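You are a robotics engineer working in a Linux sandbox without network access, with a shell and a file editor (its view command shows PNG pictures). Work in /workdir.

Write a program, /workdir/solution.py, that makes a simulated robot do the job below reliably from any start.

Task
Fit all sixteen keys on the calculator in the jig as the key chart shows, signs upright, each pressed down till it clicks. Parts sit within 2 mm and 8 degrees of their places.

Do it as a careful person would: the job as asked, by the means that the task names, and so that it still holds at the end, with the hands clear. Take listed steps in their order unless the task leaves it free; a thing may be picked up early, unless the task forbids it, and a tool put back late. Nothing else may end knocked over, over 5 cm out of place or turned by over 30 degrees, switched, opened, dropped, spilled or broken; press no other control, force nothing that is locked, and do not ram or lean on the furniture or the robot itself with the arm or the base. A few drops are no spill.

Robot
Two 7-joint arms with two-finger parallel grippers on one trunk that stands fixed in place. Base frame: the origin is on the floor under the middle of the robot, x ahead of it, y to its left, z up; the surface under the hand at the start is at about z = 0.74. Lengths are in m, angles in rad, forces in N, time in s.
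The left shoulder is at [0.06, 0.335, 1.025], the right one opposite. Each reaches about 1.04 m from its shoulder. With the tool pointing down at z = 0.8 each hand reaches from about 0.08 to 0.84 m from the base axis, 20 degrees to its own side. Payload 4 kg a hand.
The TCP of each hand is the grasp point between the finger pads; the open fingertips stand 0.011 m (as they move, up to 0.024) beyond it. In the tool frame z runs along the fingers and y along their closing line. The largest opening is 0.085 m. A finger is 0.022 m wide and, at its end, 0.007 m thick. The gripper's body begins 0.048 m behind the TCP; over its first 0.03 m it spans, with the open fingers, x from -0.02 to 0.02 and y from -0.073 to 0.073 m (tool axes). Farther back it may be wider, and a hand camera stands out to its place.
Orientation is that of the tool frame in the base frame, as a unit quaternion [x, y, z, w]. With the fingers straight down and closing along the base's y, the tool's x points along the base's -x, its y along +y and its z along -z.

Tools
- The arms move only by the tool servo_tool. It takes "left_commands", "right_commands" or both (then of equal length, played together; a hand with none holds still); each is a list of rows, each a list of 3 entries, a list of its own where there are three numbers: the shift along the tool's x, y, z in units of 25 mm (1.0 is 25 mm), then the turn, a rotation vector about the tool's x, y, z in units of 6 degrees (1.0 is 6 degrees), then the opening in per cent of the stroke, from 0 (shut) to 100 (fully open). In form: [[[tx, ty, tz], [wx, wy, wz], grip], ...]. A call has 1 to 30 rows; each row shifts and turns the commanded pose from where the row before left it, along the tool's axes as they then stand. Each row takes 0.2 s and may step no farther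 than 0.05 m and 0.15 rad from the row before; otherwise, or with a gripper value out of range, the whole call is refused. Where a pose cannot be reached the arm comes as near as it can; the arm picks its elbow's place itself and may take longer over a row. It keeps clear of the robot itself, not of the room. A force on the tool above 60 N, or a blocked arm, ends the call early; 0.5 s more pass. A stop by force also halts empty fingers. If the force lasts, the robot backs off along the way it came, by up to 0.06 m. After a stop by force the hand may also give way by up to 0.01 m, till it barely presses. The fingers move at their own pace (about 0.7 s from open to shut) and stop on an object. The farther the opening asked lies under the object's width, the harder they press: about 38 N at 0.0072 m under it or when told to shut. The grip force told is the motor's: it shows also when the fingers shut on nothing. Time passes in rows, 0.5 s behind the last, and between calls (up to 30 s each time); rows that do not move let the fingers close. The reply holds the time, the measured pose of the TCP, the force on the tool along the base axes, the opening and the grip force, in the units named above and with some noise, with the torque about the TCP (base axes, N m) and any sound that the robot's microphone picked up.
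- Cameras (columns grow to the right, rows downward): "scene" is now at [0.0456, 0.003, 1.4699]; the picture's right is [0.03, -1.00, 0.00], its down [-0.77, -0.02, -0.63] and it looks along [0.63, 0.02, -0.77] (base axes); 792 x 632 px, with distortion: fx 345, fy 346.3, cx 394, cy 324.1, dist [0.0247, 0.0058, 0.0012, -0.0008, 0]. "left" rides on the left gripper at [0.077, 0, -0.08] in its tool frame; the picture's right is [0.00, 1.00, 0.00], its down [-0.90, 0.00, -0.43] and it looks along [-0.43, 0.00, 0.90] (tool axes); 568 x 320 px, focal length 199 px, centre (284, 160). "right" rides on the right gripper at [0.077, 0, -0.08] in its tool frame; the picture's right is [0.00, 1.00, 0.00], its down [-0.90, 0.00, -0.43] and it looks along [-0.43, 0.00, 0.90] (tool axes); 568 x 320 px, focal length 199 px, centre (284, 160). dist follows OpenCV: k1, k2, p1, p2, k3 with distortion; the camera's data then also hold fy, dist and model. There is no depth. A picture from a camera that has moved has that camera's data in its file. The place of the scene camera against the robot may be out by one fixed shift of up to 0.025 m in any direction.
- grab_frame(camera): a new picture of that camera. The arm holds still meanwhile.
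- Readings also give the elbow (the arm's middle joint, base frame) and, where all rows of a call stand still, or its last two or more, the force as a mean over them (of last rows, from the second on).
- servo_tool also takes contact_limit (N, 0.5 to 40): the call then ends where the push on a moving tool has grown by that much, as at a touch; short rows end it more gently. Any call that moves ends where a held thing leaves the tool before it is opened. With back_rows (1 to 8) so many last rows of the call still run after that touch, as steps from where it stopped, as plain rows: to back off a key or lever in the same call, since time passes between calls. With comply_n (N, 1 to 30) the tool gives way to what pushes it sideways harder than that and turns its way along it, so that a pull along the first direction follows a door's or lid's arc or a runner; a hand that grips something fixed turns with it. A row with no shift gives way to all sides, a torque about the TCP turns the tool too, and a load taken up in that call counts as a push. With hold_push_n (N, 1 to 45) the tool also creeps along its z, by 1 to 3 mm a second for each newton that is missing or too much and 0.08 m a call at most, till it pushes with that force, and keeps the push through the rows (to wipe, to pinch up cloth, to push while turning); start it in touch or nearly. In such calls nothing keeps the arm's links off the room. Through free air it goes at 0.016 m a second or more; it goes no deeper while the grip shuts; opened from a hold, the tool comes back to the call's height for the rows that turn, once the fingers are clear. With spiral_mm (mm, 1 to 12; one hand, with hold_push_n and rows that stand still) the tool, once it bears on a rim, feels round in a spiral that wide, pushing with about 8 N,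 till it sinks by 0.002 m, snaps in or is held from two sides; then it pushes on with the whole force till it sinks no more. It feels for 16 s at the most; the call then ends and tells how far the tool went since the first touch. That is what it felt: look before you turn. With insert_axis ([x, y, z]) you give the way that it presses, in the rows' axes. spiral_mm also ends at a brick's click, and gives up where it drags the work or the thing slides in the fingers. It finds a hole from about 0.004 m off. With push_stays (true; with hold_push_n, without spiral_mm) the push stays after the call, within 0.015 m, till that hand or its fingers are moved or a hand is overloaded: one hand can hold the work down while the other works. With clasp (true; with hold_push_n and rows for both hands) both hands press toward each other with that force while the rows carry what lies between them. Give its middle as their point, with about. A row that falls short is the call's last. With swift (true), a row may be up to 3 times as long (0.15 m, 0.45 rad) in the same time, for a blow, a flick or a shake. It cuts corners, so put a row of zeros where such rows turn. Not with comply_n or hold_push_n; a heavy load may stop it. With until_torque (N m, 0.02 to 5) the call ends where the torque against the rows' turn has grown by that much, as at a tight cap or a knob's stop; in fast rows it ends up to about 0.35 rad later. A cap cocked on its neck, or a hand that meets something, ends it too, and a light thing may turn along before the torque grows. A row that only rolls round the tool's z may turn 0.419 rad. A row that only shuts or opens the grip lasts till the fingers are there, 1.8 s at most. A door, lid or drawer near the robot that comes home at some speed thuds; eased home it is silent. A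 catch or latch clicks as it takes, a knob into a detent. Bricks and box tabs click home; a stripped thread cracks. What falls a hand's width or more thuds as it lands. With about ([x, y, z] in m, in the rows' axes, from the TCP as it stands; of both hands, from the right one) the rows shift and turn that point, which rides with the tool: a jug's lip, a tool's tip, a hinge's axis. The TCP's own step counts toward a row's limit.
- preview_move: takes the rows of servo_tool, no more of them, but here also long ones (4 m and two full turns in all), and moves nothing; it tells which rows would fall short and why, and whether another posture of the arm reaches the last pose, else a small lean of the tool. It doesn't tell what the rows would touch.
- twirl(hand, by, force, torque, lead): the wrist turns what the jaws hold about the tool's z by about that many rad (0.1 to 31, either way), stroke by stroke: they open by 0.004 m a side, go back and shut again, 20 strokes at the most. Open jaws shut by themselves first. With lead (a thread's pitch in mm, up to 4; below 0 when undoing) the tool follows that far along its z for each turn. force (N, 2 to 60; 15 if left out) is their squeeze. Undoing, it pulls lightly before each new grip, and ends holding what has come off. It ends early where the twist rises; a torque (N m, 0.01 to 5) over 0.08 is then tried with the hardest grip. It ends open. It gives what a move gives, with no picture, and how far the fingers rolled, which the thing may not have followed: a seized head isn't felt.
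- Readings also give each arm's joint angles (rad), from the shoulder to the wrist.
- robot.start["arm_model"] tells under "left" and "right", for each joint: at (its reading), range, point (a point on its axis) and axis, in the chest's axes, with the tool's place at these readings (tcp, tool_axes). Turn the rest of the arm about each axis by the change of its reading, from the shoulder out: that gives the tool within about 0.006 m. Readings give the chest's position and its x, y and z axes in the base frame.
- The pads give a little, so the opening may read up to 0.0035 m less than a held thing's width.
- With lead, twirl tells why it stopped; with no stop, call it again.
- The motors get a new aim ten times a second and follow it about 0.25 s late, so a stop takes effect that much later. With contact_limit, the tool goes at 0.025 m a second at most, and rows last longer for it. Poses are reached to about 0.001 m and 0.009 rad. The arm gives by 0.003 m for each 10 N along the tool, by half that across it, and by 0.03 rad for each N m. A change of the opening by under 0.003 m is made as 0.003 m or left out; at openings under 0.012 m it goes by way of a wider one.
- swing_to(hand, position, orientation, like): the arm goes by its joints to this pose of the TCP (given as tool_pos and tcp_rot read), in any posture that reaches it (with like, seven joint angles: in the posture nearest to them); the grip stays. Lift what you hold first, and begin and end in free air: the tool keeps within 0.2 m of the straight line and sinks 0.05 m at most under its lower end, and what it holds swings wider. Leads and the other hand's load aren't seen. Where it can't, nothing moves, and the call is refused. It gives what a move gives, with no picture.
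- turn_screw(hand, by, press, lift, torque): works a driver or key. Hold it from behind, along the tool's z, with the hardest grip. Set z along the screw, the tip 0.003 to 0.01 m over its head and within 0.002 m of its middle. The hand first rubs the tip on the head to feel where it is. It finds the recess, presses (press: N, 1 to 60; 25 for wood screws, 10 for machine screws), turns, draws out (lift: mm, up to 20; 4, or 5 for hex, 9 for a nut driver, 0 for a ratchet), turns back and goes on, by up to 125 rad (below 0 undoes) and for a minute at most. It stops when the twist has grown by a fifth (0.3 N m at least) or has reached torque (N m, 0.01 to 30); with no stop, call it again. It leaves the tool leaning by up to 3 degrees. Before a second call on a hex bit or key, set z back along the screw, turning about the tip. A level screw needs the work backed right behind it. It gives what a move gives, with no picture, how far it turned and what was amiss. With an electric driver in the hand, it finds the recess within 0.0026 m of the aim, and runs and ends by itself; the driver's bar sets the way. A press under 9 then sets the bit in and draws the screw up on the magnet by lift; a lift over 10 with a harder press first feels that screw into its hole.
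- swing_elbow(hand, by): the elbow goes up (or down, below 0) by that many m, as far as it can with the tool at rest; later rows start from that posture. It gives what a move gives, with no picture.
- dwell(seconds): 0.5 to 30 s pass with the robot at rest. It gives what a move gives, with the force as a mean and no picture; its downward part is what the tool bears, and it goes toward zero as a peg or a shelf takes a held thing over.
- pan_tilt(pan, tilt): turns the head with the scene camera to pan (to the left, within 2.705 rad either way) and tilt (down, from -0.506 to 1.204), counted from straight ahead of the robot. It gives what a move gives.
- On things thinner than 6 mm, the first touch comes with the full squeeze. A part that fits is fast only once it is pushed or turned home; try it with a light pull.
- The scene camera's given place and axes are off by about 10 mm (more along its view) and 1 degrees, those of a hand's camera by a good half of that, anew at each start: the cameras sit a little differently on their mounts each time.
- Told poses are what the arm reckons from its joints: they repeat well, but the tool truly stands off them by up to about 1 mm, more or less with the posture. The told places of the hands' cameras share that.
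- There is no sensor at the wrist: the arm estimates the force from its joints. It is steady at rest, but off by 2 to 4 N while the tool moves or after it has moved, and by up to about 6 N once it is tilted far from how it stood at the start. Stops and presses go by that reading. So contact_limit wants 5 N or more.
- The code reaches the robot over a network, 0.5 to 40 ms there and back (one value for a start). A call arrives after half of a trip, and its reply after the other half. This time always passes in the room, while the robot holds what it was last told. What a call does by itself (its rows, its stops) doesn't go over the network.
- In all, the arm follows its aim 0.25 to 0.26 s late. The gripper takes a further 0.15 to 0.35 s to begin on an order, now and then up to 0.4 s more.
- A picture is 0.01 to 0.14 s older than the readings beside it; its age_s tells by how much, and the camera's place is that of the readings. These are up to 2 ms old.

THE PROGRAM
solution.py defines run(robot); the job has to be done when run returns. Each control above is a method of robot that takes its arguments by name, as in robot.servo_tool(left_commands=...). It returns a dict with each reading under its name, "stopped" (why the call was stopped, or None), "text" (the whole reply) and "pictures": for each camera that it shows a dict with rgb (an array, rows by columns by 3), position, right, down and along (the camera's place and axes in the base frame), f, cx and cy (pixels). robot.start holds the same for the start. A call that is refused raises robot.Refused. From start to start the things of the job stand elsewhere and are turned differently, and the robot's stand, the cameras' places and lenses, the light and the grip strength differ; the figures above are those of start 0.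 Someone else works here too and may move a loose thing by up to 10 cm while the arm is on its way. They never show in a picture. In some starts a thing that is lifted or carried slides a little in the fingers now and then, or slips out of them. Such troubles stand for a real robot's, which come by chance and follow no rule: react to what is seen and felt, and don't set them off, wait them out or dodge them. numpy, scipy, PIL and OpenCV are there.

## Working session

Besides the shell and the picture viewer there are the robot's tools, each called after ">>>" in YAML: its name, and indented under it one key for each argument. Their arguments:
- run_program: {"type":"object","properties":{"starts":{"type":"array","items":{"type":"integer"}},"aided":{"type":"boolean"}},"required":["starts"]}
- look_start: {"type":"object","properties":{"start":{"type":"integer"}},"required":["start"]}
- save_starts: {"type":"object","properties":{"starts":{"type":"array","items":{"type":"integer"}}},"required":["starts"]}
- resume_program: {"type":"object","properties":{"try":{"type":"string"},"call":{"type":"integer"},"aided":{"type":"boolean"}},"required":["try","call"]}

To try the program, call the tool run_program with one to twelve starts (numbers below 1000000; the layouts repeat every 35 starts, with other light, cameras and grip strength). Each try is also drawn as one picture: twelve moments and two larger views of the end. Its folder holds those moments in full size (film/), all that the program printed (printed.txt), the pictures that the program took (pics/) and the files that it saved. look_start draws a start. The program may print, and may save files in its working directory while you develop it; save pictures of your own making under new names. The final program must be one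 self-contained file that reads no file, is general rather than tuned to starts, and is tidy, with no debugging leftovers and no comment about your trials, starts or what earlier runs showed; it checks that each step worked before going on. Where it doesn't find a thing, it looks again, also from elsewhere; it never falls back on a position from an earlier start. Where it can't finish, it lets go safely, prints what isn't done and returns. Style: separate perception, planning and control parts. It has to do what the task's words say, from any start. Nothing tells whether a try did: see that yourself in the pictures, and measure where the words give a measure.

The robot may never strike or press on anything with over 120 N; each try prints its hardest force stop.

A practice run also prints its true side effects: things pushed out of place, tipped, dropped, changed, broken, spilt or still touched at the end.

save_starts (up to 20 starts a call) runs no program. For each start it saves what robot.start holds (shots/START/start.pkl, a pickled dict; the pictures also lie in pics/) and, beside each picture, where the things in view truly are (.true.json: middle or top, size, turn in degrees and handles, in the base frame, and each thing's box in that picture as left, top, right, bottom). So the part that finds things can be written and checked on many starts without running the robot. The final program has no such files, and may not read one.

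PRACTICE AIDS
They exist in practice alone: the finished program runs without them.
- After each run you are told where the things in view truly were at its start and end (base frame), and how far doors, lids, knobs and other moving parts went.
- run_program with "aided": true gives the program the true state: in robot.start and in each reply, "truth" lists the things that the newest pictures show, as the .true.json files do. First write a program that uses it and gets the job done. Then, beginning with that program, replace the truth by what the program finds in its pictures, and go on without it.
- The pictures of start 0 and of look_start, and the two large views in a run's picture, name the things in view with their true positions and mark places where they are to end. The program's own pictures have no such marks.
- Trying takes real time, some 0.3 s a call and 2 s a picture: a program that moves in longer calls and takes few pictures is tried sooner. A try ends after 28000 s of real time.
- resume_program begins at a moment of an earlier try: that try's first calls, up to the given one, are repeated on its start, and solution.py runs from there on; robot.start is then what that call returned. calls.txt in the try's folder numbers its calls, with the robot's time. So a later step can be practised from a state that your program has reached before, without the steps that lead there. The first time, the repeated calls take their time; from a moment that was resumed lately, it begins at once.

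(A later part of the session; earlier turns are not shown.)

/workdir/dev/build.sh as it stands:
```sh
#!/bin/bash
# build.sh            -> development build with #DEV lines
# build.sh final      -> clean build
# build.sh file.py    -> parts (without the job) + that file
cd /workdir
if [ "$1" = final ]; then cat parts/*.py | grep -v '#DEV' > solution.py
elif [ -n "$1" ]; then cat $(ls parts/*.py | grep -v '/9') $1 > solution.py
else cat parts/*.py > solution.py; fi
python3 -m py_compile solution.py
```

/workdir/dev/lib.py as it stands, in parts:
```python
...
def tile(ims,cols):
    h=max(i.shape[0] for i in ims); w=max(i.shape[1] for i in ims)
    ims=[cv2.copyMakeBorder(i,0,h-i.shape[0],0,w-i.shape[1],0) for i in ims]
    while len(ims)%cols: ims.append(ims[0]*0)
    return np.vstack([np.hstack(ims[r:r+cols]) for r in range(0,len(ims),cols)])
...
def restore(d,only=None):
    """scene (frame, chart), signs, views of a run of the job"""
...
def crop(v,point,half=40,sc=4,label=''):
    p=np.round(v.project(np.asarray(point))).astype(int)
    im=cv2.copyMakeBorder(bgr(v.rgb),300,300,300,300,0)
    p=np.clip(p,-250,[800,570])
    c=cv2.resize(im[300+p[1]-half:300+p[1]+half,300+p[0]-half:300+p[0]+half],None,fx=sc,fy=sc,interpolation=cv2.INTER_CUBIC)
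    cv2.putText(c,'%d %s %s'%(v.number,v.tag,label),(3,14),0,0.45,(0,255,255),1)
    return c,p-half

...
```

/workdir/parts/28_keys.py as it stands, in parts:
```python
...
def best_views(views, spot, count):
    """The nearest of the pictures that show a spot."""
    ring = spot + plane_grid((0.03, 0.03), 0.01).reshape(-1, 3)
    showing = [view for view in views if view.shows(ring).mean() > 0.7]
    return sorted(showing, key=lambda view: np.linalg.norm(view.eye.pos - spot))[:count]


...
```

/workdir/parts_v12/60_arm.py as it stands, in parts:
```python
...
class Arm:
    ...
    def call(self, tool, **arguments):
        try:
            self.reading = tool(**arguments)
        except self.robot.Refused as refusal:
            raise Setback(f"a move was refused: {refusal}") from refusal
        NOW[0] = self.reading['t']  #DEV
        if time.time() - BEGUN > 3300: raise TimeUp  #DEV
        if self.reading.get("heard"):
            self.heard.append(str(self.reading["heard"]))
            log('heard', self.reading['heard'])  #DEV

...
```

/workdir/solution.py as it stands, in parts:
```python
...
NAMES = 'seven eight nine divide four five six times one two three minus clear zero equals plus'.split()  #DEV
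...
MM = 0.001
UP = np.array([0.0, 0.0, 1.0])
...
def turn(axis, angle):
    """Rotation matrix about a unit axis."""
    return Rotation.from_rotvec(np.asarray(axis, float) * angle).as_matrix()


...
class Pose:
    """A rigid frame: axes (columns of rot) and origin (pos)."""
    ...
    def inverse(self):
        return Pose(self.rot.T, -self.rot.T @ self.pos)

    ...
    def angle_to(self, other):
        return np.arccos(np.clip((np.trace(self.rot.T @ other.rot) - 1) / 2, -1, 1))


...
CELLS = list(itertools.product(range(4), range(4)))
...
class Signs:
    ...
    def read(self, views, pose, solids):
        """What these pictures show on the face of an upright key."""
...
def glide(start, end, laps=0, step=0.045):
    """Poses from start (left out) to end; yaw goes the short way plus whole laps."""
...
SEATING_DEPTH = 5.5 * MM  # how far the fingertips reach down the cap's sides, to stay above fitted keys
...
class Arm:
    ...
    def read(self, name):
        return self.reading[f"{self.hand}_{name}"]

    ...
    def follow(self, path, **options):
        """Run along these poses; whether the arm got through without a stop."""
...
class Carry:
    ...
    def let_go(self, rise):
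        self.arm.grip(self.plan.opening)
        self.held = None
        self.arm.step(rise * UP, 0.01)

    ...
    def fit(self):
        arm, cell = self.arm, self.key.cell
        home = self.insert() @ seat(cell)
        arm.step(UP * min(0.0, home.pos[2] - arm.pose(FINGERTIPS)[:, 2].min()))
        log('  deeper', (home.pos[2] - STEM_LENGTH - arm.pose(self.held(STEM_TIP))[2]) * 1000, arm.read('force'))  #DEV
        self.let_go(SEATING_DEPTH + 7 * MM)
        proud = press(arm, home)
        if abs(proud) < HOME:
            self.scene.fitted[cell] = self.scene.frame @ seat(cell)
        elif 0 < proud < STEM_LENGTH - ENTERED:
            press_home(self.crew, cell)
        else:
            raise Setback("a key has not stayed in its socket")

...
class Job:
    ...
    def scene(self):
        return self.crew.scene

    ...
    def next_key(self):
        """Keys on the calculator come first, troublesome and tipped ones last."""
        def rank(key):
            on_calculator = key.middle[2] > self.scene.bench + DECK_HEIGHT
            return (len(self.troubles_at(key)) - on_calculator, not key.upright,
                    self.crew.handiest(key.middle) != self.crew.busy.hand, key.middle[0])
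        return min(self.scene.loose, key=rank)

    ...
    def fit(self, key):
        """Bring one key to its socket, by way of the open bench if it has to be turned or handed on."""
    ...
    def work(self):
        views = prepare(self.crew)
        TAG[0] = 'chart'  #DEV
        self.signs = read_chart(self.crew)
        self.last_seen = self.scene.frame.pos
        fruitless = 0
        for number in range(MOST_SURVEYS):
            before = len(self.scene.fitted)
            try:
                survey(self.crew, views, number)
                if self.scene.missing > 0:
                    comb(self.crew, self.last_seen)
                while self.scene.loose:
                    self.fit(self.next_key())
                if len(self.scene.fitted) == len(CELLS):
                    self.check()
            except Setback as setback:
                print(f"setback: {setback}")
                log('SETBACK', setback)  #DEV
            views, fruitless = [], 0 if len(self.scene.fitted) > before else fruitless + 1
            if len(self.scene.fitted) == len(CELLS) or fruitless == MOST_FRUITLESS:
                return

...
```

```bash
cd /workdir && dev/build.sh && python3 - <<'E'
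s=open('solution.py').read()
a='''        self.let_go(SEATING_DEPTH + 7 * MM)
'''
assert s.count(a)==1
s=s.replace(a,'''        ang = np.radians([7, -10, 13, -16, 0, 0][len(self.scene.fitted)])
        piv = Pose(pos=home.pos)
        b4 = arm.pose
        arm.follow(glide(arm.aim, piv @ Pose(turn(UP, ang)) @ piv.inverse() @ arm.aim) + [piv @ Pose(turn(UP, ang)) @ piv.inverse() @ arm.aim] * 2)
        print('TWIST', NAMES[CELLS.index(cell)], np.degrees(ang), np.degrees(b4.angle_to(arm.pose)), arm.read('ft_torque'), arm.gap)
'''+a)
a='''                    self.fit(self.next_key())
'''
s=s.replace(a,a+'''                    if len(self.scene.fitted) >= 4: return
''')
open('solution.py','w').write(s)
E
python3 -m py_compile solution.py
```

```text
(no output)
```

>>> run_program:
  starts: [38]

```text
start 38: the program ran to its end; ended at 278 s after 239 calls; force stops 0; side effects: none; picture: runs/013_start38/film.png
truly, at the start (base frame, m): seven key middle [0.561, 0.318, 0.75], turned 121.0 degrees; eight key middle [0.637, 0.305, 0.75], turned 115.0 degrees; nine key middle [0.58, 0.268, 0.75], turned -157.0 degrees; divide key middle [0.399, -0.248, 0.75], turned 124.0 degrees; four key middle [0.386, 0.09, 0.75], turned -88.0 degrees; five key middle [0.441, -0.128, 0.75], turned 56.0 degrees; six key middle [0.519, -0.284, 0.75], turned 170.0 degrees; times key middle [0.757, -0.251, 0.75], turned 129.0 degrees; one key middle [0.705, -0.126, 0.75], turned -89.0 degrees; two key middle [0.698, 0.043, 0.75], turned 174.0 degrees; three key middle [0.373, 0.175, 0.75], turned 121.0 degrees; minus key middle [0.47, 0.062, 0.75], turned -31.0 degrees; clear key middle [0.392, -0.042, 0.75], turned 94.0 degrees; zero key middle [0.64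, -0.099, 0.75], turned -30.0 degrees; equals key middle [0.398, 0.261, 0.75], turned -122.0 degrees; plus key middle [0.594, -0.313, 0.75], turned 174.0 degrees
truly, at the end (base frame, m): seven key middle [0.561, 0.318, 0.75], turned 121.0 degrees; eight key middle [0.637, 0.305, 0.75], turned 115.0 degrees; nine key middle [0.58, 0.268, 0.75], turned -157.0 degrees; divide key middle [0.581, -0.04, 0.766], turned -93.0 degrees; four key middle [0.559, 0.041, 0.766], turned -93.0 degrees; five key middle [0.441, -0.128, 0.75], turned 56.0 degrees; six key middle [0.519, -0.284, 0.75], turned 170.0 degrees; times key middle [0.757, -0.251, 0.75], turned 129.0 degrees; one key middle [0.705, -0.126, 0.75], turned -89.0 degrees; two key middle [0.698, 0.043, 0.75], turned 174.0 degrees; three key middle [0.537, -0.013, 0.766], turned -87.0 degrees; minus key middle [0.47, 0.062, 0.75], turned -31.0 degrees; clear key middle [0.515, 0.041, 0.766], turned -87.0 degrees; zero key middle [0.64, -0.099, 0.75], turned -30.0 degrees; equals key middle [0.398, 0.261, 0.75], turned -122.0 degrees; plus key middle [0.594, -0.313, 0.75], turned 174.0 degrees
TWIST three 7.0 5.502541039497356 [-0.08, 0.4, -0.33] 0.0221
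TWIST four -10.0 8.498230705459411 [-0.05, 0.32, 0.66] 0.0224
TWIST clear 13.0 11.358705943560263 [-0.02, -0.32, -0.95] 0.0185
TWIST divide -16.0 13.81015979970947 [0.11, 0.24, 0.86] 0.0192
not done: the keys in (row, column) [(1, 1), (1, 2), (1, 3), (2, 2), (2, 3), (2, 4), (3, 1), (3, 2), (3, 4), (4, 2), (4, 3), (4, 4)]
```

```bash
cd /workdir && sed -i 's/BEGUN > 3300/BEGUN > 2700/' parts/60_arm.py && dev/build.sh && cat dev/brief.py
```

```text
import sys,re
for d in sys.argv[1:]:
    L=open(d+'/log.txt').read().split('\n')
    print('==',d)
    n=0
    for l in L:
        w=l.split()
        if len(w)<2: continue
        if w[1]=='FITTED': n=int(w[3])
        if w[1] in('SETBACK','STOPPED','END','survey','comb','no','preview') or (w[1]=='stopped' and float(w[0])>70): print(' ',n,re.sub(r"\[\'\(.*\)\'\]",'',l)[:150])
    print('  last:',L[-2][:100])
```

>>> run_program:
  starts: [77,89,70,64,53,55,63,48]

```text
start 77: the program ran to its end; ended at 849 s after 761 calls; force stops 0; side effects: none; picture: runs/014_start77/film.png
truly, at the start (base frame, m): seven key middle [0.744, 0.305, 0.75], turned -66.0 degrees; eight key middle [0.557, 0.193, 0.75], turned -44.0 degrees; nine key middle [0.544, 0.046, 0.75], turned -172.0 degrees; divide key middle [0.524, -0.091, 0.75], turned 137.0 degrees; four key middle [0.795, -0.051, 0.75], turned -13.0 degrees; five key middle [0.789, -0.33, 0.75], turned 87.0 degrees; six key middle [0.538, -0.179, 0.75], turned 32.0 degrees; times key middle [0.795, -0.142, 0.75], turned -113.0 degrees; one key middle [0.693, -0.093, 0.75], turned 98.0 degrees; two key middle [0.765, 0.096, 0.753], turned -177.0 degrees; three key middle [0.652, 0.269, 0.75], turned -12.0 degrees; minus key middle [0.689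, 0.087, 0.756], turned -7.0 degrees; clear key middle [0.774, -0.263, 0.75], turned -122.0 degrees; zero key middle [0.54, -0.018, 0.75], turned -123.0 degrees; equals key middle [0.508, 0.191, 0.75], turned 12.0 degrees; plus key middle [0.467, -0.227, 0.75], turned 33.0 degrees
truly, at the end (base frame, m): seven key middle [0.681, 0.04, 0.766], turned -91.0 degrees; eight key middle [0.681, 0.013, 0.766], turned -90.0 degrees; nine key middle [0.681, -0.014, 0.766], turned -90.0 degrees; divide key middle [0.682, -0.041, 0.766], turned -93.0 degrees; four key middle [0.659, 0.04, 0.766], turned -90.0 degrees; five key middle [0.659, 0.014, 0.766], turned -90.0 degrees; six key middle [0.659, -0.014, 0.766], turned -90.0 degrees; times key middle [0.659, -0.041, 0.766], turned 90.0 degrees; one key middle [0.637, 0.04, 0.766], turned -90.0 degrees; two key middle [0.637, 0.013, 0.766], turned -90.0 degrees; three key middle [0.637, -0.014, 0.766], turned -90.0 degrees; minus key middle [0.637, -0.041, 0.766], turned 93.0 degrees; clear key middle [0.615, 0.04, 0.766], turned -90.0 degrees; zero key middle [0.615, 0.013, 0.766], turned 90.0 degrees; equals key middle [0.615, -0.014, 0.766], turned -90.0 degrees; plus key middle [0.615, -0.041, 0.766], turned -90.0 degrees
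setback: a key has slid in the fingers
all sixteen keys are fitted

start 89: the program ran to its end; ended at 949 s after 810 calls; force stops 0; side effects: none; picture: runs/014_start89/film.png
truly, at the start (base frame, m): seven key middle [0.613, -0.007, 0.75], turned -122.0 degrees; eight key middle [0.736, -0.043, 0.75], turned 57.0 degrees; nine key middle [0.414, -0.047, 0.75], turned 54.0 degrees; divide key middle [0.803, -0.249, 0.75], turned -100.0 degrees; four key middle [0.524, 0.164, 0.75], turned -13.0 degrees; five key middle [0.589, -0.405, 0.75], turned -15.0 degrees; six key middle [0.463, -0.196, 0.75], turned 77.0 degrees; times key middle [0.563, 0.014, 0.75], turned 8.0 degrees; one key middle [0.481, -0.101, 0.75], turned 143.0 degrees; two key middle [0.585, -0.195, 0.75], turned 162.0 degrees; three key middle [0.498, 0.115, 0.75], turned 83.0 degrees; minus key middle [0.721, -0.406, 0.75], turned 155.0 degrees; clear key middle [0.399, -0.144, 0.75], turned 71.0 degrees; zero key middle [0.728, -0.167, 0.75], turned -119.0 degrees; equals key middle [0.687, 0.172, 0.75], turned 79.0 degrees; plus key middle [0.696, -0.341, 0.748], turned -2.0 degrees
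truly, at the end (base frame, m): seven key middle [0.632, -0.059, 0.766], turned -85.0 degrees; eight key middle [0.632, -0.086, 0.766], turned -90.0 degrees; nine key middle [0.632, -0.113, 0.766], turned -95.0 degrees; divide key middle [0.632, -0.14, 0.766], turned 90.0 degrees; four key middle [0.61, -0.059, 0.766], turned -91.0 degrees; five key middle [0.61, -0.085, 0.766], turned -90.0 degrees; six key middle [0.61, -0.113, 0.766], turned -90.0 degrees; times key middle [0.61, -0.14, 0.766], turned -90.0 degrees; one key middle [0.588, -0.059, 0.766], turned -90.0 degrees; two key middle [0.588, -0.086, 0.766], turned -90.0 degrees; three key middle [0.588, -0.113, 0.766], turned -90.0 degrees; minus key middle [0.588, -0.14, 0.766], turned -90.0 degrees; clear key middle [0.566, -0.059, 0.766], turned -90.0 degrees; zero key middle [0.566, -0.086, 0.766], turned 89.0 degrees; equals key middle [0.566, -0.113, 0.766], turned 89.0 degrees; plus key middle [0.566, -0.14, 0.766], turned -91.0 degrees
setback: a key has slid in the fingers
setback: a key has slid in the fingers
all sixteen keys are fitted

start 70: the program ran to its end; ended at 590 s after 564 calls; force stops 0; side effects: none; picture: runs/014_start70/film.png
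truly, at the start (base frame, m): seven key middle [0.501, 0.161, 0.75], turned -142.0 degrees; eight key middle [0.701, 0.321, 0.75], turned -94.0 degrees; nine key middle [0.774, 0.091, 0.75], turned -24.0 degrees; divide key middle [0.576, -0.246, 0.75], turned -23.0 degrees; four key middle [0.779, 0.313, 0.75], turned 0.0 degrees; five key middle [0.883, -0.169, 0.75], turned -64.0 degrees; six key middle [0.678, -0.224, 0.75], turned -177.0 degrees; times key middle [0.491, -0.041, 0.75], turned -3.0 degrees; one key middle [0.525, 0.073, 0.75], turned -163.0 degrees; two key middle [0.658, 0.314, 0.75], turned 129.0 degrees; three key middle [0.532, 0.115, 0.75], turned -119.0 degrees; minus key middle [0.645, -0.051, 0.75], turned 133.0 degrees; clear key middle [0.495, -0.103, 0.75], turned -96.0 degrees; zero key middle [0.779, 0.15, 0.75], turned 35.0 degrees; equals key middle [0.508, 0.222, 0.75], turned -130.0 degrees; plus key middle [0.464, 0.024, 0.75], turned 137.0 degrees
truly, at the end (base frame, m): seven key middle [0.681, 0.091, 0.766], turned -90.0 degrees; eight key middle [0.681, 0.064, 0.766], turned -90.0 degrees; nine key middle [0.681, 0.037, 0.766], turned -91.0 degrees; divide key middle [0.681, 0.01, 0.766], turned 90.0 degrees; four key middle [0.659, 0.091, 0.766], turned -90.0 degrees; five key middle [0.659, 0.064, 0.766], turned -90.0 degrees; six key middle [0.659, 0.037, 0.766], turned -90.0 degrees; times key middle [0.659, 0.01, 0.766], turned -90.0 degrees; one key middle [0.637, 0.091, 0.766], turned -90.0 degrees; two key middle [0.637, 0.064, 0.766], turned -90.0 degrees; three key middle [0.637, 0.037, 0.766], turned -90.0 degrees; minus key middle [0.637, 0.01, 0.766], turned -90.0 degrees; clear key middle [0.615,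 0.091, 0.766], turned -90.0 degrees; zero key middle [0.615, 0.064, 0.766], turned -90.0 degrees; equals key middle [0.615, 0.037, 0.766], turned 90.0 degrees; plus key middle [0.615, 0.01, 0.766], turned -90.0 degrees
all sixteen keys are fitted

start 64: the program ran to its end; ended at 708 s after 651 calls; force stops 0; side effects: none; picture: runs/014_start64/film.png
truly, at the start (base frame, m): seven key middle [0.877, 0.28, 0.75], turned -104.0 degrees; eight key middle [0.519, 0.1, 0.75], turned 107.0 degrees; nine key middle [0.5, 0.151, 0.75], turned 114.0 degrees; divide key middle [0.619, -0.061, 0.75], turned 76.0 degrees; four key middle [0.687, 0.334, 0.75], turned 159.0 degrees; five key middle [0.791, -0.132, 0.748], turned -103.0 degrees; six key middle [0.444, -0.074, 0.75], turned -41.0 degrees; times key middle [0.513, -0.001, 0.75], turned 111.0 degrees; one key middle [0.777, -0.002, 0.75], turned -148.0 degrees; two key middle [0.557, -0.009, 0.75], turned -114.0 degrees; three key middle [0.564, 0.341, 0.75], turned -72.0 degrees; minus key middle [0.693, -0.056, 0.75], turned -139.0 degrees; clear key middle [0.458, -0.168, 0.75], turned 116.0 degrees; zero key middle [0.52, 0.229, 0.75], turned 19.0 degrees; equals key middle [0.5, 0.06, 0.75], turned -3.0 degrees; plus key middle [0.488, -0.082, 0.75], turned 75.0 degrees
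truly, at the end (base frame, m): seven key middle [0.681, 0.091, 0.766], turned -90.0 degrees; eight key middle [0.681, 0.064, 0.766], turned -88.0 degrees; nine key middle [0.681, 0.037, 0.766], turned -90.0 degrees; divide key middle [0.681, 0.01, 0.766], turned -90.0 degrees; four key middle [0.659, 0.091, 0.766], turned -89.0 degrees; five key middle [0.659, 0.064, 0.766], turned -90.0 degrees; six key middle [0.659, 0.037, 0.766], turned -90.0 degrees; times key middle [0.659, 0.01, 0.766], turned -90.0 degrees; one key middle [0.637, 0.091, 0.766], turned -90.0 degrees; two key middle [0.637, 0.064, 0.766], turned -91.0 degrees; three key middle [0.637, 0.037, 0.766], turned -90.0 degrees; minus key middle [0.637, 0.01, 0.766], turned 90.0 degrees; clear key middle [0.615, 0.091, 0.766], turned -90.0 degrees; zero key middle [0.615, 0.064, 0.766], turned -90.0 degrees; equals key middle [0.615, 0.037, 0.766], turned -90.0 degrees; plus key middle [0.615, 0.01, 0.766], turned -90.0 degrees
all sixteen keys are fitted

start 53: the program ran to its end; ended at 1620 s after 1137 calls; force stops 0; side effects: none; picture: runs/014_start53/film.png
truly, at the start (base frame, m): seven key middle [0.418, 0.239, 0.75], turned 73.0 degrees; eight key middle [0.474, 0.332, 0.75], turned 89.0 degrees; nine key middle [0.723, 0.352, 0.75], turned -82.0 degrees; divide key middle [0.452, -0.009, 0.75], turned 86.0 degrees; four key middle [0.729, 0.168, 0.75], turned -10.0 degrees; five key middle [0.688, -0.1, 0.755], turned -82.0 degrees; six key middle [0.497, 0.002, 0.75], turned -52.0 degrees; times key middle [0.43, 0.136, 0.75], turned 143.0 degrees; one key middle [0.484, 0.159, 0.75], turned 127.0 degrees; two key middle [0.646, 0.364, 0.75], turned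 48.0 degrees; three key middle [0.547, 0.332, 0.748], turned 10.0 degrees; minus key middle [0.768, -0.074, 0.75], turned -67.0 degrees; clear key middle [0.436, -0.115, 0.75], turned 110.0 degrees; zero key middle [0.463, 0.274, 0.75], turned -89.0 degrees; equals key middle [0.43, 0.035, 0.75], turned -108.0 degrees; plus key middle [0.6, -0.174, 0.75], turned 73.0 degrees
truly, at the end (base frame, m): seven key middle [0.631, 0.141, 0.766], turned -90.0 degrees; eight key middle [0.631, 0.114, 0.766], turned -90.0 degrees; nine key middle [0.631, 0.087, 0.766], turned -90.0 degrees; divide key middle [0.631, 0.06, 0.766], turned -90.0 degrees; four key middle [0.609, 0.141, 0.766], turned -90.0 degrees; five key middle [0.688, -0.1, 0.755], turned -82.0 degrees; six key middle [0.609, 0.087, 0.766], turned -90.0 degrees; times key middle [0.609, 0.06, 0.766], turned -90.0 degrees; one key middle [0.587, 0.141, 0.766], turned -90.0 degrees; two key middle [0.587, 0.114, 0.766], turned -90.0 degrees; three key middle [0.588, 0.087, 0.766], turned -89.0 degrees; minus key middle [0.587, 0.06, 0.766], turned 90.0 degrees; clear key middle [0.565, 0.141, 0.766], turned -90.0 degrees; zero key middle [0.565, 0.114, 0.766], turned 90.0 degrees; equals key middle [0.565, 0.087, 0.766], turned 90.0 degrees; plus key middle [0.566, 0.06, 0.766], turned 90.0 degrees
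setback: a key has not stayed in its socket
setback: no readable key at [ 0.97 -0.02  0.74]
setback: no readable key at [ 0.99 -0.02  0.75]
TIME UP

start 55: the program ran to its end; ended at 1624 s after 1069 calls; force stops 0; side effects: none; picture: runs/014_start55/film.png
truly, at the start (base frame, m): seven key middle [0.474, 0.164, 0.75], turned -112.0 degrees; eight key middle [0.511, 0.1, 0.75], turned 102.0 degrees; nine key middle [0.732, 0.237, 0.751], turned 4.0 degrees; divide key middle [0.592, -0.175, 0.75], turned -7.0 degrees; four key middle [0.576, 0.385, 0.75], turned 133.0 degrees; five key middle [0.677, -0.188, 0.75], turned 14.0 degrees; six key middle [0.498, -0.019, 0.75], turned 101.0 degrees; times key middle [0.582, -0.234, 0.75], turned 14.0 degrees; one key middle [0.748, -0.014, 0.75], turned 29.0 degrees; two key middle [0.434, 0.29, 0.75], turned -147.0 degrees; three key middle [0.736, 0.117, 0.75], turned -99.0 degrees; minus key middle [0.818, -0.175, 0.75], turned 24.0 degrees; clear key middle [0.734, -0.074, 0.75], turned 134.0 degrees; zero key middle [0.665, 0.371, 0.75], turned 40.0 degrees; equals key middle [0.447, 0.218, 0.75], turned 12.0 degrees; plus key middle [0.601, -0.051, 0.755], turned -93.0 degrees
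truly, at the end (base frame, m): seven key middle [0.632, 0.14, 0.766], turned -89.0 degrees; eight key middle [0.631, 0.113, 0.766], turned -90.0 degrees; nine key middle [0.632, 0.086, 0.766], turned -90.0 degrees; divide key middle [0.632, 0.06, 0.766], turned -91.0 degrees; four key middle [0.609, 0.14, 0.766], turned -90.0 degrees; five key middle [0.609, 0.113, 0.766], turned -90.0 degrees; six key middle [0.609, 0.086, 0.766], turned -90.0 degrees; times key middle [0.609, 0.059, 0.766], turned -90.0 degrees; one key middle [0.587, 0.14, 0.766], turned -90.0 degrees; two key middle [0.587, 0.113, 0.766], turned -90.0 degrees; three key middle [0.587, 0.087, 0.766], turned -90.0 degrees; minus key middle [0.587, 0.059, 0.766], turned -90.0 degrees; clear key middle [0.566, 0.14, 0.766], turned -90.0 degrees; zero key middle [0.565, 0.113, 0.766], turned -90.0 degrees; equals key middle [0.565, 0.086, 0.766], turned -90.0 degrees; plus key middle [0.601, -0.051, 0.755], turned -93.0 degrees
setback: no readable key at [0.58 0.39 0.75]
setback: a key has slid in the fingers
setback: no readable key at [ 0.77 -0.32  0.75]
TIME UP

start 63: the program ran to its end; ended at 1101 s after 978 calls; force stops 0; side effects: none; picture: runs/014_start63/film.png
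truly, at the start (base frame, m): seven key middle [0.819, 0.0, 0.75], turned -64.0 degrees; eight key middle [0.558, 0.07, 0.75], turned 13.0 degrees; nine key middle [0.622, 0.024, 0.748], turned 178.0 degrees; divide key middle [0.58, -0.029, 0.75], turned 130.0 degrees; four key middle [0.529, 0.172, 0.75], turned 40.0 degrees; five key middle [0.561, -0.333, 0.75], turned -61.0 degrees; six key middle [0.651, -0.006, 0.75], turned 126.0 degrees; times key middle [0.551, -0.258, 0.75], turned -147.0 degrees; one key middle [0.701, -0.415, 0.75], turned 51.0 degrees; two key middle [0.801, 0.221, 0.75], turned -55.0 degrees; three key middle [0.58, -0.111, 0.75], turned 164.0 degrees; minus key middle [0.554, -0.377, 0.75], turned 92.0 degrees; clear key middle [0.66, -0.329, 0.755], turned -1.0 degrees; zero key middle [0.646, 0.198, 0.75], turned -167.0 degrees; equals key middle [0.521, -0.079, 0.75], turned 164.0 degrees; plus key middle [0.579, -0.154, 0.75], turned -144.0 degrees
truly, at the end (base frame, m): seven key middle [0.731, -0.059, 0.766], turned -90.0 degrees; eight key middle [0.731, -0.086, 0.766], turned -89.0 degrees; nine key middle [0.731, -0.112, 0.766], turned -90.0 degrees; divide key middle [0.731, -0.14, 0.766], turned -90.0 degrees; four key middle [0.709, -0.059, 0.766], turned -90.0 degrees; five key middle [0.709, -0.086, 0.766], turned -90.0 degrees; six key middle [0.709, -0.113, 0.766], turned -89.0 degrees; times key middle [0.709, -0.14, 0.766], turned 90.0 degrees; one key middle [0.687, -0.059, 0.766], turned -90.0 degrees; two key middle [0.687, -0.086, 0.766], turned -90.0 degrees; three key middle [0.687, -0.113, 0.766], turned -89.0 degrees; minus key middle [0.687, -0.14, 0.766], turned -90.0 degrees; clear key middle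 [0.665, -0.059, 0.766], turned -93.0 degrees; zero key middle [0.665, -0.086, 0.766], turned 90.0 degrees; equals key middle [0.665, -0.113, 0.766], turned 89.0 degrees; plus key middle [0.665, -0.14, 0.766], turned 90.0 degrees
setback: no readable key at [ 0.52 -0.08  0.75]
setback: a key has slid in the fingers
setback: the right arm was stopped: stopped in row 12 (right hand): the held thing left the tool; the commanded pose is now the measured one
setback: no readable key at [ 0.97 -0.27  0.75]
all sixteen keys are fitted

start 48: the program ran to its end; ended at 773 s after 692 calls; force stops 0; side effects: none; picture: runs/014_start48/film.png
truly, at the start (base frame, m): seven key middle [0.553, 0.023, 0.75], turned -176.0 degrees; eight key middle [0.708, -0.141, 0.75], turned -16.0 degrees; nine key middle [0.52, 0.247, 0.75], turned 35.0 degrees; divide key middle [0.798, -0.332, 0.75], turned 3.0 degrees; four key middle [0.7, 0.061, 0.748], turned 0.0 degrees; five key middle [0.512, -0.028, 0.75], turned -159.0 degrees; six key middle [0.463, -0.059, 0.75], turned -176.0 degrees; times key middle [0.505, -0.103, 0.75], turned -115.0 degrees; one key middle [0.476, -0.215, 0.75], turned -53.0 degrees; two key middle [0.755, 0.228, 0.75], turned 63.0 degrees; three key middle [0.57, -0.121, 0.75], turned 161.0 degrees; minus key middle [0.506, 0.016, 0.75], turned 116.0 degrees; clear key middle [0.684, -0.322, 0.75], turned -76.0 degrees; zero key middle [0.637, 0.046, 0.75], turned -2.0 degrees; equals key middle [0.466, 0.129, 0.75], turned 117.0 degrees; plus key middle [0.799, -0.197, 0.75], turned 19.0 degrees
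truly, at the end (base frame, m): seven key middle [0.681, -0.009, 0.766], turned -90.0 degrees; eight key middle [0.681, -0.035, 0.766], turned -90.0 degrees; nine key middle [0.681, -0.063, 0.766], turned -90.0 degrees; divide key middle [0.681, -0.09, 0.766], turned -87.0 degrees; four key middle [0.659, -0.009, 0.766], turned -90.0 degrees; five key middle [0.659, -0.036, 0.766], turned -90.0 degrees; six key middle [0.659, -0.063, 0.766], turned -90.0 degrees; times key middle [0.659, -0.09, 0.766], turned 91.0 degrees; one key middle [0.637, -0.009, 0.766], turned -89.0 degrees; two key middle [0.637, -0.036, 0.766], turned -90.0 degrees; three key middle [0.637, -0.063, 0.766], turned -90.0 degrees; minus key middle [0.638, -0.09, 0.766], turned -93.0 degrees; clear key middle [0.615, -0.009, 0.766], turned -90.0 degrees; zero key middle [0.615, -0.036, 0.766], turned 91.0 degrees; equals key middle [0.615, -0.063, 0.766], turned -90.0 degrees; plus key middle [0.615, -0.09, 0.766], turned -90.0 degrees
setback: the grip at [ 0.71 -0.14  0.76] missed
all sixteen keys are fitted
```

```bash
cd /workdir; python3 dev/brief.py runs/014_start{53,55,63,48,77,89} | cut -c1-130; cat > dev/t11.py <<'E'
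exec(open('/workdir/dev/lib.py').read())
log=lambda *a:None
ims=[]
for d,pt in (('runs/014_start53',(0.688,-0.1,0.755)),('runs/014_start55',(0.601,-0.051,0.755))):
    VV=pickle.load(open(d+'/views.pkl','rb'))
    idx=[n for n,v in enumerate(VV) if v['tag'] in('cal','survey','comb') and n<48]
    scene,signs,V=restore(d,idx)
    for v in best_views(V,np.array(pt),6): ims.append(crop(v,pt,40,3)[0])
cv2.imwrite('v/a.png',tile(ims,6))
E
python3 dev/t11.py; grep -h "" shots/18/pics/000_scene.true.json | python3 -c "
import json,sys
print([t for t in json.load(sys.stdin)['things'] if 'five' in t['name']])"; python3 -c "
import json
print([t for t in json.load(open('shots/20/pics/000_scene.true.json'))['things'] if 'plus' in t['name']])"
```

```text
== runs/014_start53
  0  180.8 survey 26 views 16 keys  real 272 cpu 32
  11  531.2 SETBACK a key has not stayed in its socket
  11  604.0 survey 12 views 4 keys  real 1002 cpu 82
  11  626.2 comb 5 views 4 keys 1 missing real 1072 cpu 119
  11  680.1 comb 5 views 4 keys 1 missing real 1151 cpu 147
  11  724.8 comb 5 views 4 keys 1 missing real 1222 cpu 175
  15 1029.5 survey 12 views 1 keys  real 1770 cpu 214
  15 1031.8 SETBACK no readable key at [ 0.97 -0.02  0.74]
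  15 1098.4 survey 12 views 0 keys  real 1869 cpu 236
  15 1112.3 comb 5 views 0 keys 1 missing real 1916 cpu 262
  15 1156.1 comb 5 views 0 keys 1 missing real 1997 cpu 297
  15 1205.2 comb 5 views 0 keys 1 missing real 2062 cpu 324
  15 1264.6 survey 12 views 0 keys  real 2148 cpu 341
  15 1301.2 comb 5 views 0 keys 1 missing real 2215 cpu 371
  15 1348.6 comb 5 views 0 keys 1 missing real 2303 cpu 410
  15 1397.8 comb 5 views 0 keys 1 missing real 2388 cpu 442
  15 1489.2 survey 12 views 1 keys  real 2494 cpu 458
  15 1491.5 SETBACK no readable key at [ 0.99 -0.02  0.75]
  15 1560.0 survey 12 views 0 keys  real 2604 cpu 483
  15 1574.8 comb 5 views 0 keys 1 missing real 2655 cpu 512
  last: 1574.8 park right [0.468, 0.883, 0.084, 1.134, -0.073, 1.126, 2.608]
== runs/014_start55
  0  108.5 survey 26 views 15 keys  real 203 cpu 32
  0  152.1 comb 5 views 15 keys 1 missing real 278 cpu 64
  0  200.3 comb 5 views 15 keys 1 missing real 347 cpu 93
  0  253.7 comb 5 views 15 keys 1 missing real 429 cpu 122
  5  445.9 SETBACK no readable key at [0.58 0.39 0.75]
  5  470.4 survey 12 views 9 keys  real 769 cpu 159
  5  511.9 comb 5 views 9 keys 2 missing real 838 cpu 188
  5  560.2 comb 5 views 9 keys 2 missing real 919 cpu 225
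  5  614.0 comb 5 views 9 keys 2 missing real 1001 cpu 257
  9  789.3 SETBACK a key has slid in the fingers
  9  819.2 survey 12 views 6 keys  real 1364 cpu 290
  9  860.6 comb 5 views 6 keys 1 missing real 1444 cpu 325
  9  908.9 comb 5 views 6 keys 1 missing real 1511 cpu 353
  9  960.4 comb 5 views 6 keys 1 missing real 1583 cpu 382
  15 1364.5 survey 12 views 1 keys  real 2293 cpu 437
  15 1416.8 SETBACK no readable key at [ 0.77 -0.32  0.75]
  15 1446.2 survey 12 views 0 keys  real 2430 cpu 474
  15 1489.6 comb 5 views 0 keys 1 missing real 2492 cpu 504
  15 1536.1 comb 5 views 0 keys 1 missing real 2580 cpu 542
  15 1584.3 comb 5 views 0 keys 1 missing real 2663 cpu 571
  last: 1584.3 comb 5 views 0 keys 1 missing real 2663 cpu 571
== runs/014_start63
  0  109.4 survey 26 views 16 keys  real 168 cpu 9
  0  127.0 SETBACK no readable key at [ 0.52 -0.08  0.75]
  0  154.8 survey 12 views 16 keys  real 232 cpu 19
  11  518.5 SETBACK a key has slid in the fingers
  11  542.0 survey 12 views 5 keys  real 924 cpu 49
  13  686.7 stopped right stopped in row 12 (right hand): the held thing left the tool; the commanded pose is now the measured one
  13  688.9 SETBACK the right arm was stopped: stopped in row 12 (right hand): the held thing left the tool; the commanded pose is
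  13  717.9 survey 12 views 3 keys  real 1223 cpu 67
  15  976.2 SETBACK no readable key at [ 0.97 -0.27  0.75]
  15 1010.1 survey 12 views 1 keys  real 1654 cpu 104
  16 1101.4 END [] real 1802 cpu 113
  last: 1101.4 END [] real 1802 cpu 113
== runs/014_start48
  0  149.8 survey 26 views 16 keys  real 231 cpu 26
  9  430.0 SETBACK the grip at [ 0.71 -0.14  0.76] missed
  9  487.7 survey 12 views 7 keys  real 806 cpu 69
  16  773.5 END [] real 1412 cpu 92
  last:  773.5 END [] real 1412 cpu 92
== runs/014_start77
  0  107.9 survey 26 views 16 keys  real 168 cpu 13
  2  196.2 SETBACK a key has slid in the fingers
  2  257.5 survey 12 views 14 keys  real 394 cpu 44
  16  849.0 END [] real 1575 cpu 88
  last:  849.0 END [] real 1575 cpu 88
== runs/014_start89
  0  106.5 survey 26 views 16 keys  real 182 cpu 15
  0  149.5 SETBACK a key has slid in the fingers
  0  178.2 survey 12 views 16 keys  real 284 cpu 30
  7  417.8 SETBACK a key has slid in the fingers
  7  445.4 survey 12 views 9 keys  real 724 cpu 56
  13  638.0 preview right hand would fall short: row 2 (row 2: joint 4 at its end (1 is at the shoulder); short by 0.01 m and 0.03
  13  638.0 preview right hand would fall short: row 2, 3, 4, 5, 6, 7, 8, 9, 10, 11, 12, 13, 14, 15, 16, 17 (row 2: joint 4 at its
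  16  948.5 END [] real 1635 cpu 101
  last:  948.5 END [] real 1635 cpu 101
[{'name': 'five key', 'centre': [0.688, -0.1, 0.755], 'size': [0.022, 0.017, 0.02], 'yaw': -82.0, 'tilt': 0, 'foot_top_z': [0.745, 0.765], 'box': [464, 283, 472, 290]}]
[{'name': 'plus key', 'centre': [0.601, -0.05, 0.755], 'size': [0.022, 0.017, 0.02], 'yaw': -93.0, 'tilt': 0, 'foot_top_z': [0.745, 0.765], 'box': [423, 322, 432, 329]}]
```

View /workdir/v/a.png

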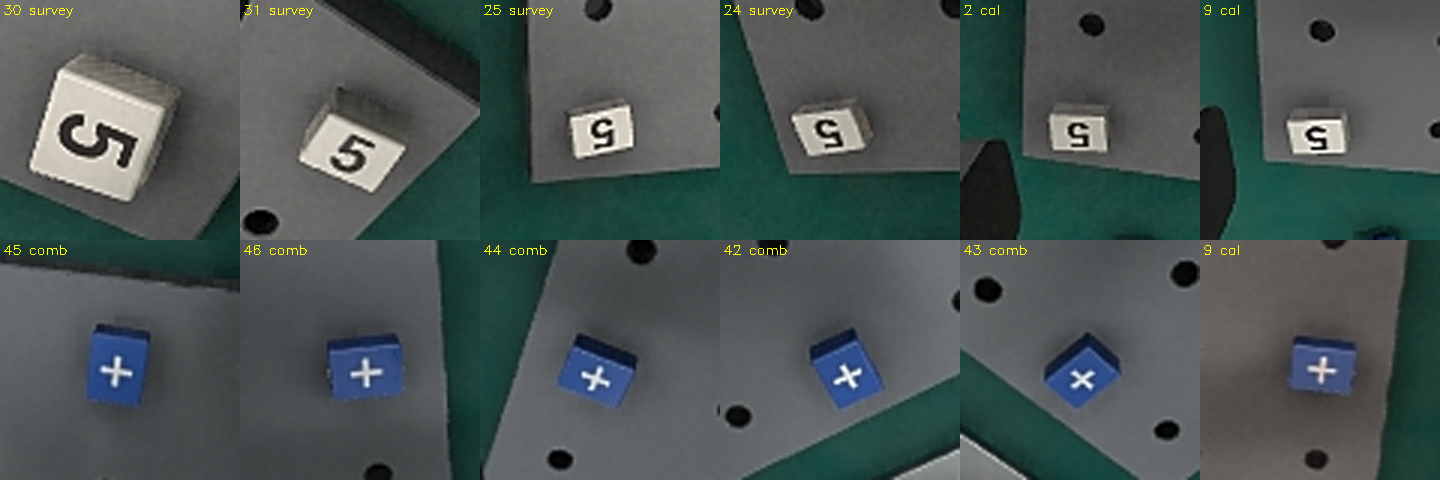

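```bash
cd /workdir && f(){ echo "== $1 $2"; grep -v "  spot\|trim" runs/014_start$1/log.txt | grep -m1 -B$3 "$2" | cut -c1-150; }; f 53 "not stayed" 10; f 48 "missed" 6; f 63 "0.52 -0.08" 5; f 55 "0.58 0.39" 5;  for s in 77 89 55 63; do grep -B2 "has slid" runs/014_start$s/log.txt | grep "held\|hover" | cut -c1-150; done; grep -A8 "KEY (6[56].\.. -32" runs/014_start63/log.txt | cut -c1-150 | head -12; grep -h "spot 18 \[ *9[5-9]\|spot 1296 \[ *9[5-9]" runs/014_start{53,63}/log.txt | awk '$(NF-2)>0.4' | head -5;  grep -h "spot.*(7[67].\.. -3[12]" runs/014_start55/log.txt | tail -3
```

```text
== 53 not stayed
 505.0   read plus rev False lead 61.98 turn 0.89 like 0.97
 505.0   plan right seats 22.0 0.0 4.5 lean 3.49 -0.0 tip [ 0.    0.   -5.42] (564.7 59.6 775.8 y-90 t0) [0.164, 0.857, -0.211, 1.388, 0.204, 0.92, 2.
 508.1   pregrasp 84 [0.31 0.13 0.17] 0.24 share 0.76 60.14
 508.1   read plus rev False lead 86.74 turn 2.38 like 0.97
 512.0   gripped 22.0 29.7 [-0.6  -0.64 -0.75]
 513.5   held 85 [ 0.18 -0.    0.01] [-0.12 -0.    0.01] 0.86 share 0.49 sign [ 0. -0.  0.] 0.97
 519.2   hover 86 [-0.16 -0.68 -0.02] -0.22 slide [ 0.53 -0.93  0.  ] 0.97 22.0
 521.5   push 3.78 [-0.32 -0.14] [0.4, 0.0, 2.3]
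 522.2   deeper 3.78 [0.5, 0.0, 3.0]
 528.1   press -6.94 [-0.67  0.58] [0.1, -0.1, 0.7] []
 531.2 SETBACK a key has not stayed in its socket
== 48 missed
 421.4   study 71 (709.1 -139.2 765.2 y164 t0) ev 44.38 sh 0.38 newest 0.66
 421.4   read eight rev True lead 46.31 turn 20.82 like 0.95
 421.4   plan right seats 22.0 0.0 4.5 lean 0.0 -0.0 tip [ 0.    0.   -5.42] (681.8 -37.1 775.2 y-90 t0) [0.284, 1.117, 0.007, 0.775, -0.005, 1.253, 1
 423.9   pregrasp 72 [ 0.03  0.4  -0.  ] 0.1 share 0.76 60.91
 423.9   read eight rev False lead 70.53 turn 36.67 like 0.95
 427.7   gripped 0.0 21.7 [-0.01 -0.35 -0.15]
 430.0 SETBACK the grip at [ 0.71 -0.14  0.76] missed
== 63 0.52 -0.08
 109.4 survey 26 views 16 keys ['(726.3 -277.0 739.9 y-91 t0)', '(716.8 84.8 739.9 y85 t0)'] real 168 cpu 9
 109.4 KEY (521.3 -79.0 759.9 y163 t0)
 119.0   study 31 (521.6 -78.9 759.9 y163 t0) ev 94.88 sh 0.4 newest -0.93
 123.0   study 32 (528.9 -82.8 754.4 y60 t60) ev -95.41 sh -0.83 newest -0.79
 127.0   study 33 (517.6 -95.5 754.4 y150 t60) ev -148.4 sh -0.87 newest -0.88
 127.0 SETBACK no readable key at [ 0.52 -0.08  0.75]
== 55 0.58 0.39
 436.7 FITTED eight 5 real 694 cpu 130
 436.7 KEY (575.9 385.4 760.0 y133 t0)
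 438.7   study 67 (575.8 385.4 760.0 y133 t0) ev 103.14 sh 0.4 newest -0.9
 442.6   study 68 (584.2 401.6 753.5 y-5 t67) ev -92.75 sh -0.77 newest -0.78
 445.9   study 69 (574.4 392.9 754.5 y90 t60) ev -149.14 sh -0.85 newest -0.87
 445.9 SETBACK no readable key at [0.58 0.39 0.75]
 370.9 KEY (661.0 -329.0 764.4 y0 t0)
 372.4   study 78 (660.3 -329.3 765.0 y1 t3) ev 167.45 sh 0.66 newest 0.75
 372.4   read clear rev False lead 182.06 turn 189.8 like 0.98
 372.4   plan right seats 22.0 0.0 4.5 lean 2.06 -0.0 tip [ 0.    0.   -5.42] (665.0 -59.1 775.9 y-90 t0) [0.086, 0.916, 0.173, 1.216, -0.164, 1.019, 
 375.6   pregrasp 79 [ 0.1  -0.3  -0.05] 0.23 share 0.72 60.3
 375.6   read clear rev False lead 240.29 turn 249.69 like 0.98
 376.4    trim [-0.21  0.26 -0.16]
 377.9    trim [-0.41  0.26  0.54]
 379.4   gripped 21.9 19.7 [ 0.2  -0.18 -0.35]
 100.4   spot 18 [962.5  -47.5  751.77] (953.6 -47.9 759.8 y175 t0) ev 28.37 sh 0.45 1 True
 100.4   spot 18 [980.   -57.5  751.77] (989.2 -50.9 759.8 y176 t0) ev 27.02 sh 0.44 1 True
 100.4   spot 18 [977.5  -32.5  751.77] (989.4 -32.8 759.8 y-1 t0) ev 30.31 sh 0.5 1 True
 100.4   spot 1296 [977.5  -32.5  751.77] (993.8 -43.1 749.6 y32 t86) ev 47.63 sh 0.6 1 True
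 100.4   spot 1296 [962.5  -47.5  751.77] (979.1 -42.3 751.5 y91 t85) ev 46.41 sh 0.57 1 True
1315.8   spot 18 [ 757.5  -297.5   751.98] (771.1 -311.7 760.0 y2 t0) ev 36.3 sh 0.26 2 True
1364.5   spot 18 [ 772.47 -309.94  752.61] (772.6 -318.9 760.0 y90 t0) ev 79.37 sh 0.42 3 True
1364.5   spot 1296 [ 772.47 -309.94  752.61] (775.0 -316.8 755.2 y0 t6) ev 80.75 sh 0.44 3 True
```

```bash
cd /workdir && grep -v "  spot\|trim" runs/014_start48/log.txt | grep -m1 -B7 "missed" | head -2 | cut -c1-150; grep "spot.*(7[01].\.. -1[34]" runs/014_start48/log.txt | head -4; grep -B9 "0.77 -0.32" runs/014_start55/log.txt | cut -c1-120;  grep -B3 "at \[ 0.9" runs/014_start{53,63}/log.txt | cut -c1-150; cat runs/01[24]*/log.txt | grep hover | sed 's/.*slide \[//; s/\]//' | awk '{n=sqrt($1*$1+$2*$2); b=int(n/0.2); c[b]++; if(n>0.6) print n,$0} END{for(k=0;k<6;k++) print k*0.2, c[k]}'
cat > dev/t11.py <<'E'
exec(open('/workdir/dev/lib.py').read())
log=lambda *a:None
ims=[]
for d,pt,t0,t1 in (('runs/014_start55',(0.773,-0.318,0.755),1300,1417),('runs/014_start53',(0.97,-0.02,0.75),950,1032),('runs/014_start63',(0.97,-0.27,0.75),690,977),('runs/014_start48',(0.708,-0.141,0.755),0,425)):
    VV=pickle.load(open(d+'/views.pkl','rb'))
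    idx=[n for n,v in enumerate(VV) if t0<v['t']<t1 and v['tag'] in('cal','survey','study')]
    scene,signs,V=restore(d,idx)
    B=best_views(V,np.array(pt),6)
    ims+=[crop(v,pt,40,3)[0] for v in B]; ims+=[ims[-1]*0]*(6-len(B))
cv2.imwrite('v/a.png',tile(ims,6))
E
python3 dev/t11.py
```

```text
 416.8   study 70 (708.6 -141.4 759.2 y164 t0) ev 146.43 sh 0.59 newest -0.13
 421.4   study 71 (709.1 -139.2 765.2 y164 t0) ev 44.38 sh 0.38 newest 0.66
 114.6   spot 18 [ 712.5  -147.5   751.17] (708.6 -141.5 759.2 y-15 t0) ev 225.18 sh 0.76 5 True
 454.1   spot 18 [ 707.5  -147.5   751.17] (707.3 -141.9 759.2 y164 t0) ev 189.05 sh 0.58 5 True
1366.3   study 203 (772.8 -319.1 755.5 y90 t7) ev 110.07 sh 0.44 newest 0.49
1366.3   read seven rev False lead 3.31 turn 2.68 like 0.61
1376.3   study 204 (772.8 -317.7 753.7 y90 t37) ev 131.67 sh 0.42 newest 0.4
1386.0   study 205 (772.9 -317.6 755.6 y90 t37) ev 151.07 sh 0.4 newest 0.35
1390.5   study 206 (775.3 -317.2 755.5 y0 t2) ev 182.16 sh 0.4 newest 0.39
1390.5   read equals rev False lead 3.25 turn 0.56 like 0.44
1403.9   study 207 (772.8 -319.5 760.0 y90 t0) ev 184.76 sh 0.36 newest 0.1
1416.8   study 208 (773.0 -319.8 760.0 y90 t0) ev 138.55 sh 0.36 newest 0.45
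1416.8   read seven rev False lead 23.23 turn 21.95 like 0.7
1416.8 SETBACK no readable key at [ 0.77 -0.32  0.75]
runs/014_start53/log.txt-1029.5 survey 12 views 1 keys ['(629.8 264.8 739.8 y-90 t0)', '(622.1 -76.6 739.8 y-90 t0)'] real 1770 cpu 214
runs/014_start53/log.txt-1029.5 KEY (982.8 -22.5 752.5 y7 t44)
runs/014_start53/log.txt-1031.8   study 165 (975.3 -21.1 749.6 y8 t46) ev 87.2 sh 0.36 newest 0.39
runs/014_start53/log.txt:1031.8 SETBACK no readable key at [ 0.97 -0.02  0.74]
--
runs/014_start53/log.txt-1489.2 survey 12 views 1 keys ['(629.7 264.7 739.8 y-90 t0)', '(622.4 -76.6 739.8 y-90 t0)'] real 2494 cpu 458
runs/014_start53/log.txt-1489.2 KEY (989.5 -23.3 754.2 y8 t45)
runs/014_start53/log.txt-1491.5   study 238 (985.3 -21.3 751.2 y2 t47) ev 96.79 sh 0.39 newest 0.41
runs/014_start53/log.txt:1491.5 SETBACK no readable key at [ 0.99 -0.02  0.75]
--
runs/014_start63/log.txt- 969.5   study 169 (959.0 -260.6 752.3 y180 t109) ev 37.16 sh 0.16 newest -0.24
runs/014_start63/log.txt- 973.3   study 170 (950.9 -254.4 925.0 y0 t170) ev 0.0 sh 0.0 newest 0.0
runs/014_start63/log.txt- 976.2   study 171 (950.9 -254.4 925.0 y0 t170) ev 0.0 sh 0.0 newest 0.0
runs/014_start63/log.txt: 976.2 SETBACK no readable key at [ 0.97 -0.27  0.75]
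0.682495 -0.13  0.67  0.   0.97 21.8
0.664003 -0.53 -0.4   0.   0.89 16.8
0.682495  0.67 -0.13  0.   0.94 17.2
0.664003  0.4  -0.53  0.   0.98 16.7
0.682495  0.67 -0.13  0.   0.97 17.3
0.939042  0.93 -0.13  0.   0.98 17.3
0.78032  0.67 -0.4   0.   0.98 17.1
1.01237  0.93 -0.4   0.   0.97 17.1
0.722357  0.27 -0.67  0.   0.99 22.0
0.664003 -0.4  -0.53  0.   0.98 17.0
0.722357 -0.27 -0.67  0.   0.98 21.8
0.682495  0.67 -0.13  0.   0.94 17.0
0.682495 0.13 0.67 0.   0.95 22.1
0.682495  0.67 -0.13  0.   0.97 17.2
0.947523  0.67 -0.67  0.   0.96 16.8
1.07042  0.53 -0.93  0.   0.97 22.0
0.854283 -0.53 -0.67  0.   0.95 22.0
0.722357  0.27 -0.67  0.   0.98 17.2
1.47  0.   -1.47  0.   0.97 22.0
0.682495  0.13 -0.67  0.   0.93 21.9
1.94366 0.53 1.87 0.   0.98 21.9
0.722357 -0.67 -0.27  0.   0.89 16.8
0.67  0.   -0.67  0.   0.87 22.1
0.664003  0.53 -0.4   0.   0.93 16.8
0.939042 0.93 0.13 0.   0.94 17.2
0.682495 -0.67  0.13  0.   0.92 16.8
2.30497  2.27 -0.4   0.   0.97 16.8
0.682495 -0.67  0.13  0.   0.97 16.8
1.10354 0.27 1.07 0.   0.91 21.9
0.682495 0.67 0.13 0.   0.94 16.8
1.60527 1.6  0.13 0.   0.92 16.7
1.47574  1.47 -0.13  0.   0.95 16.7
0 66
0.2 74
0.4 50
0.6 20
0.8 4
1 3
```

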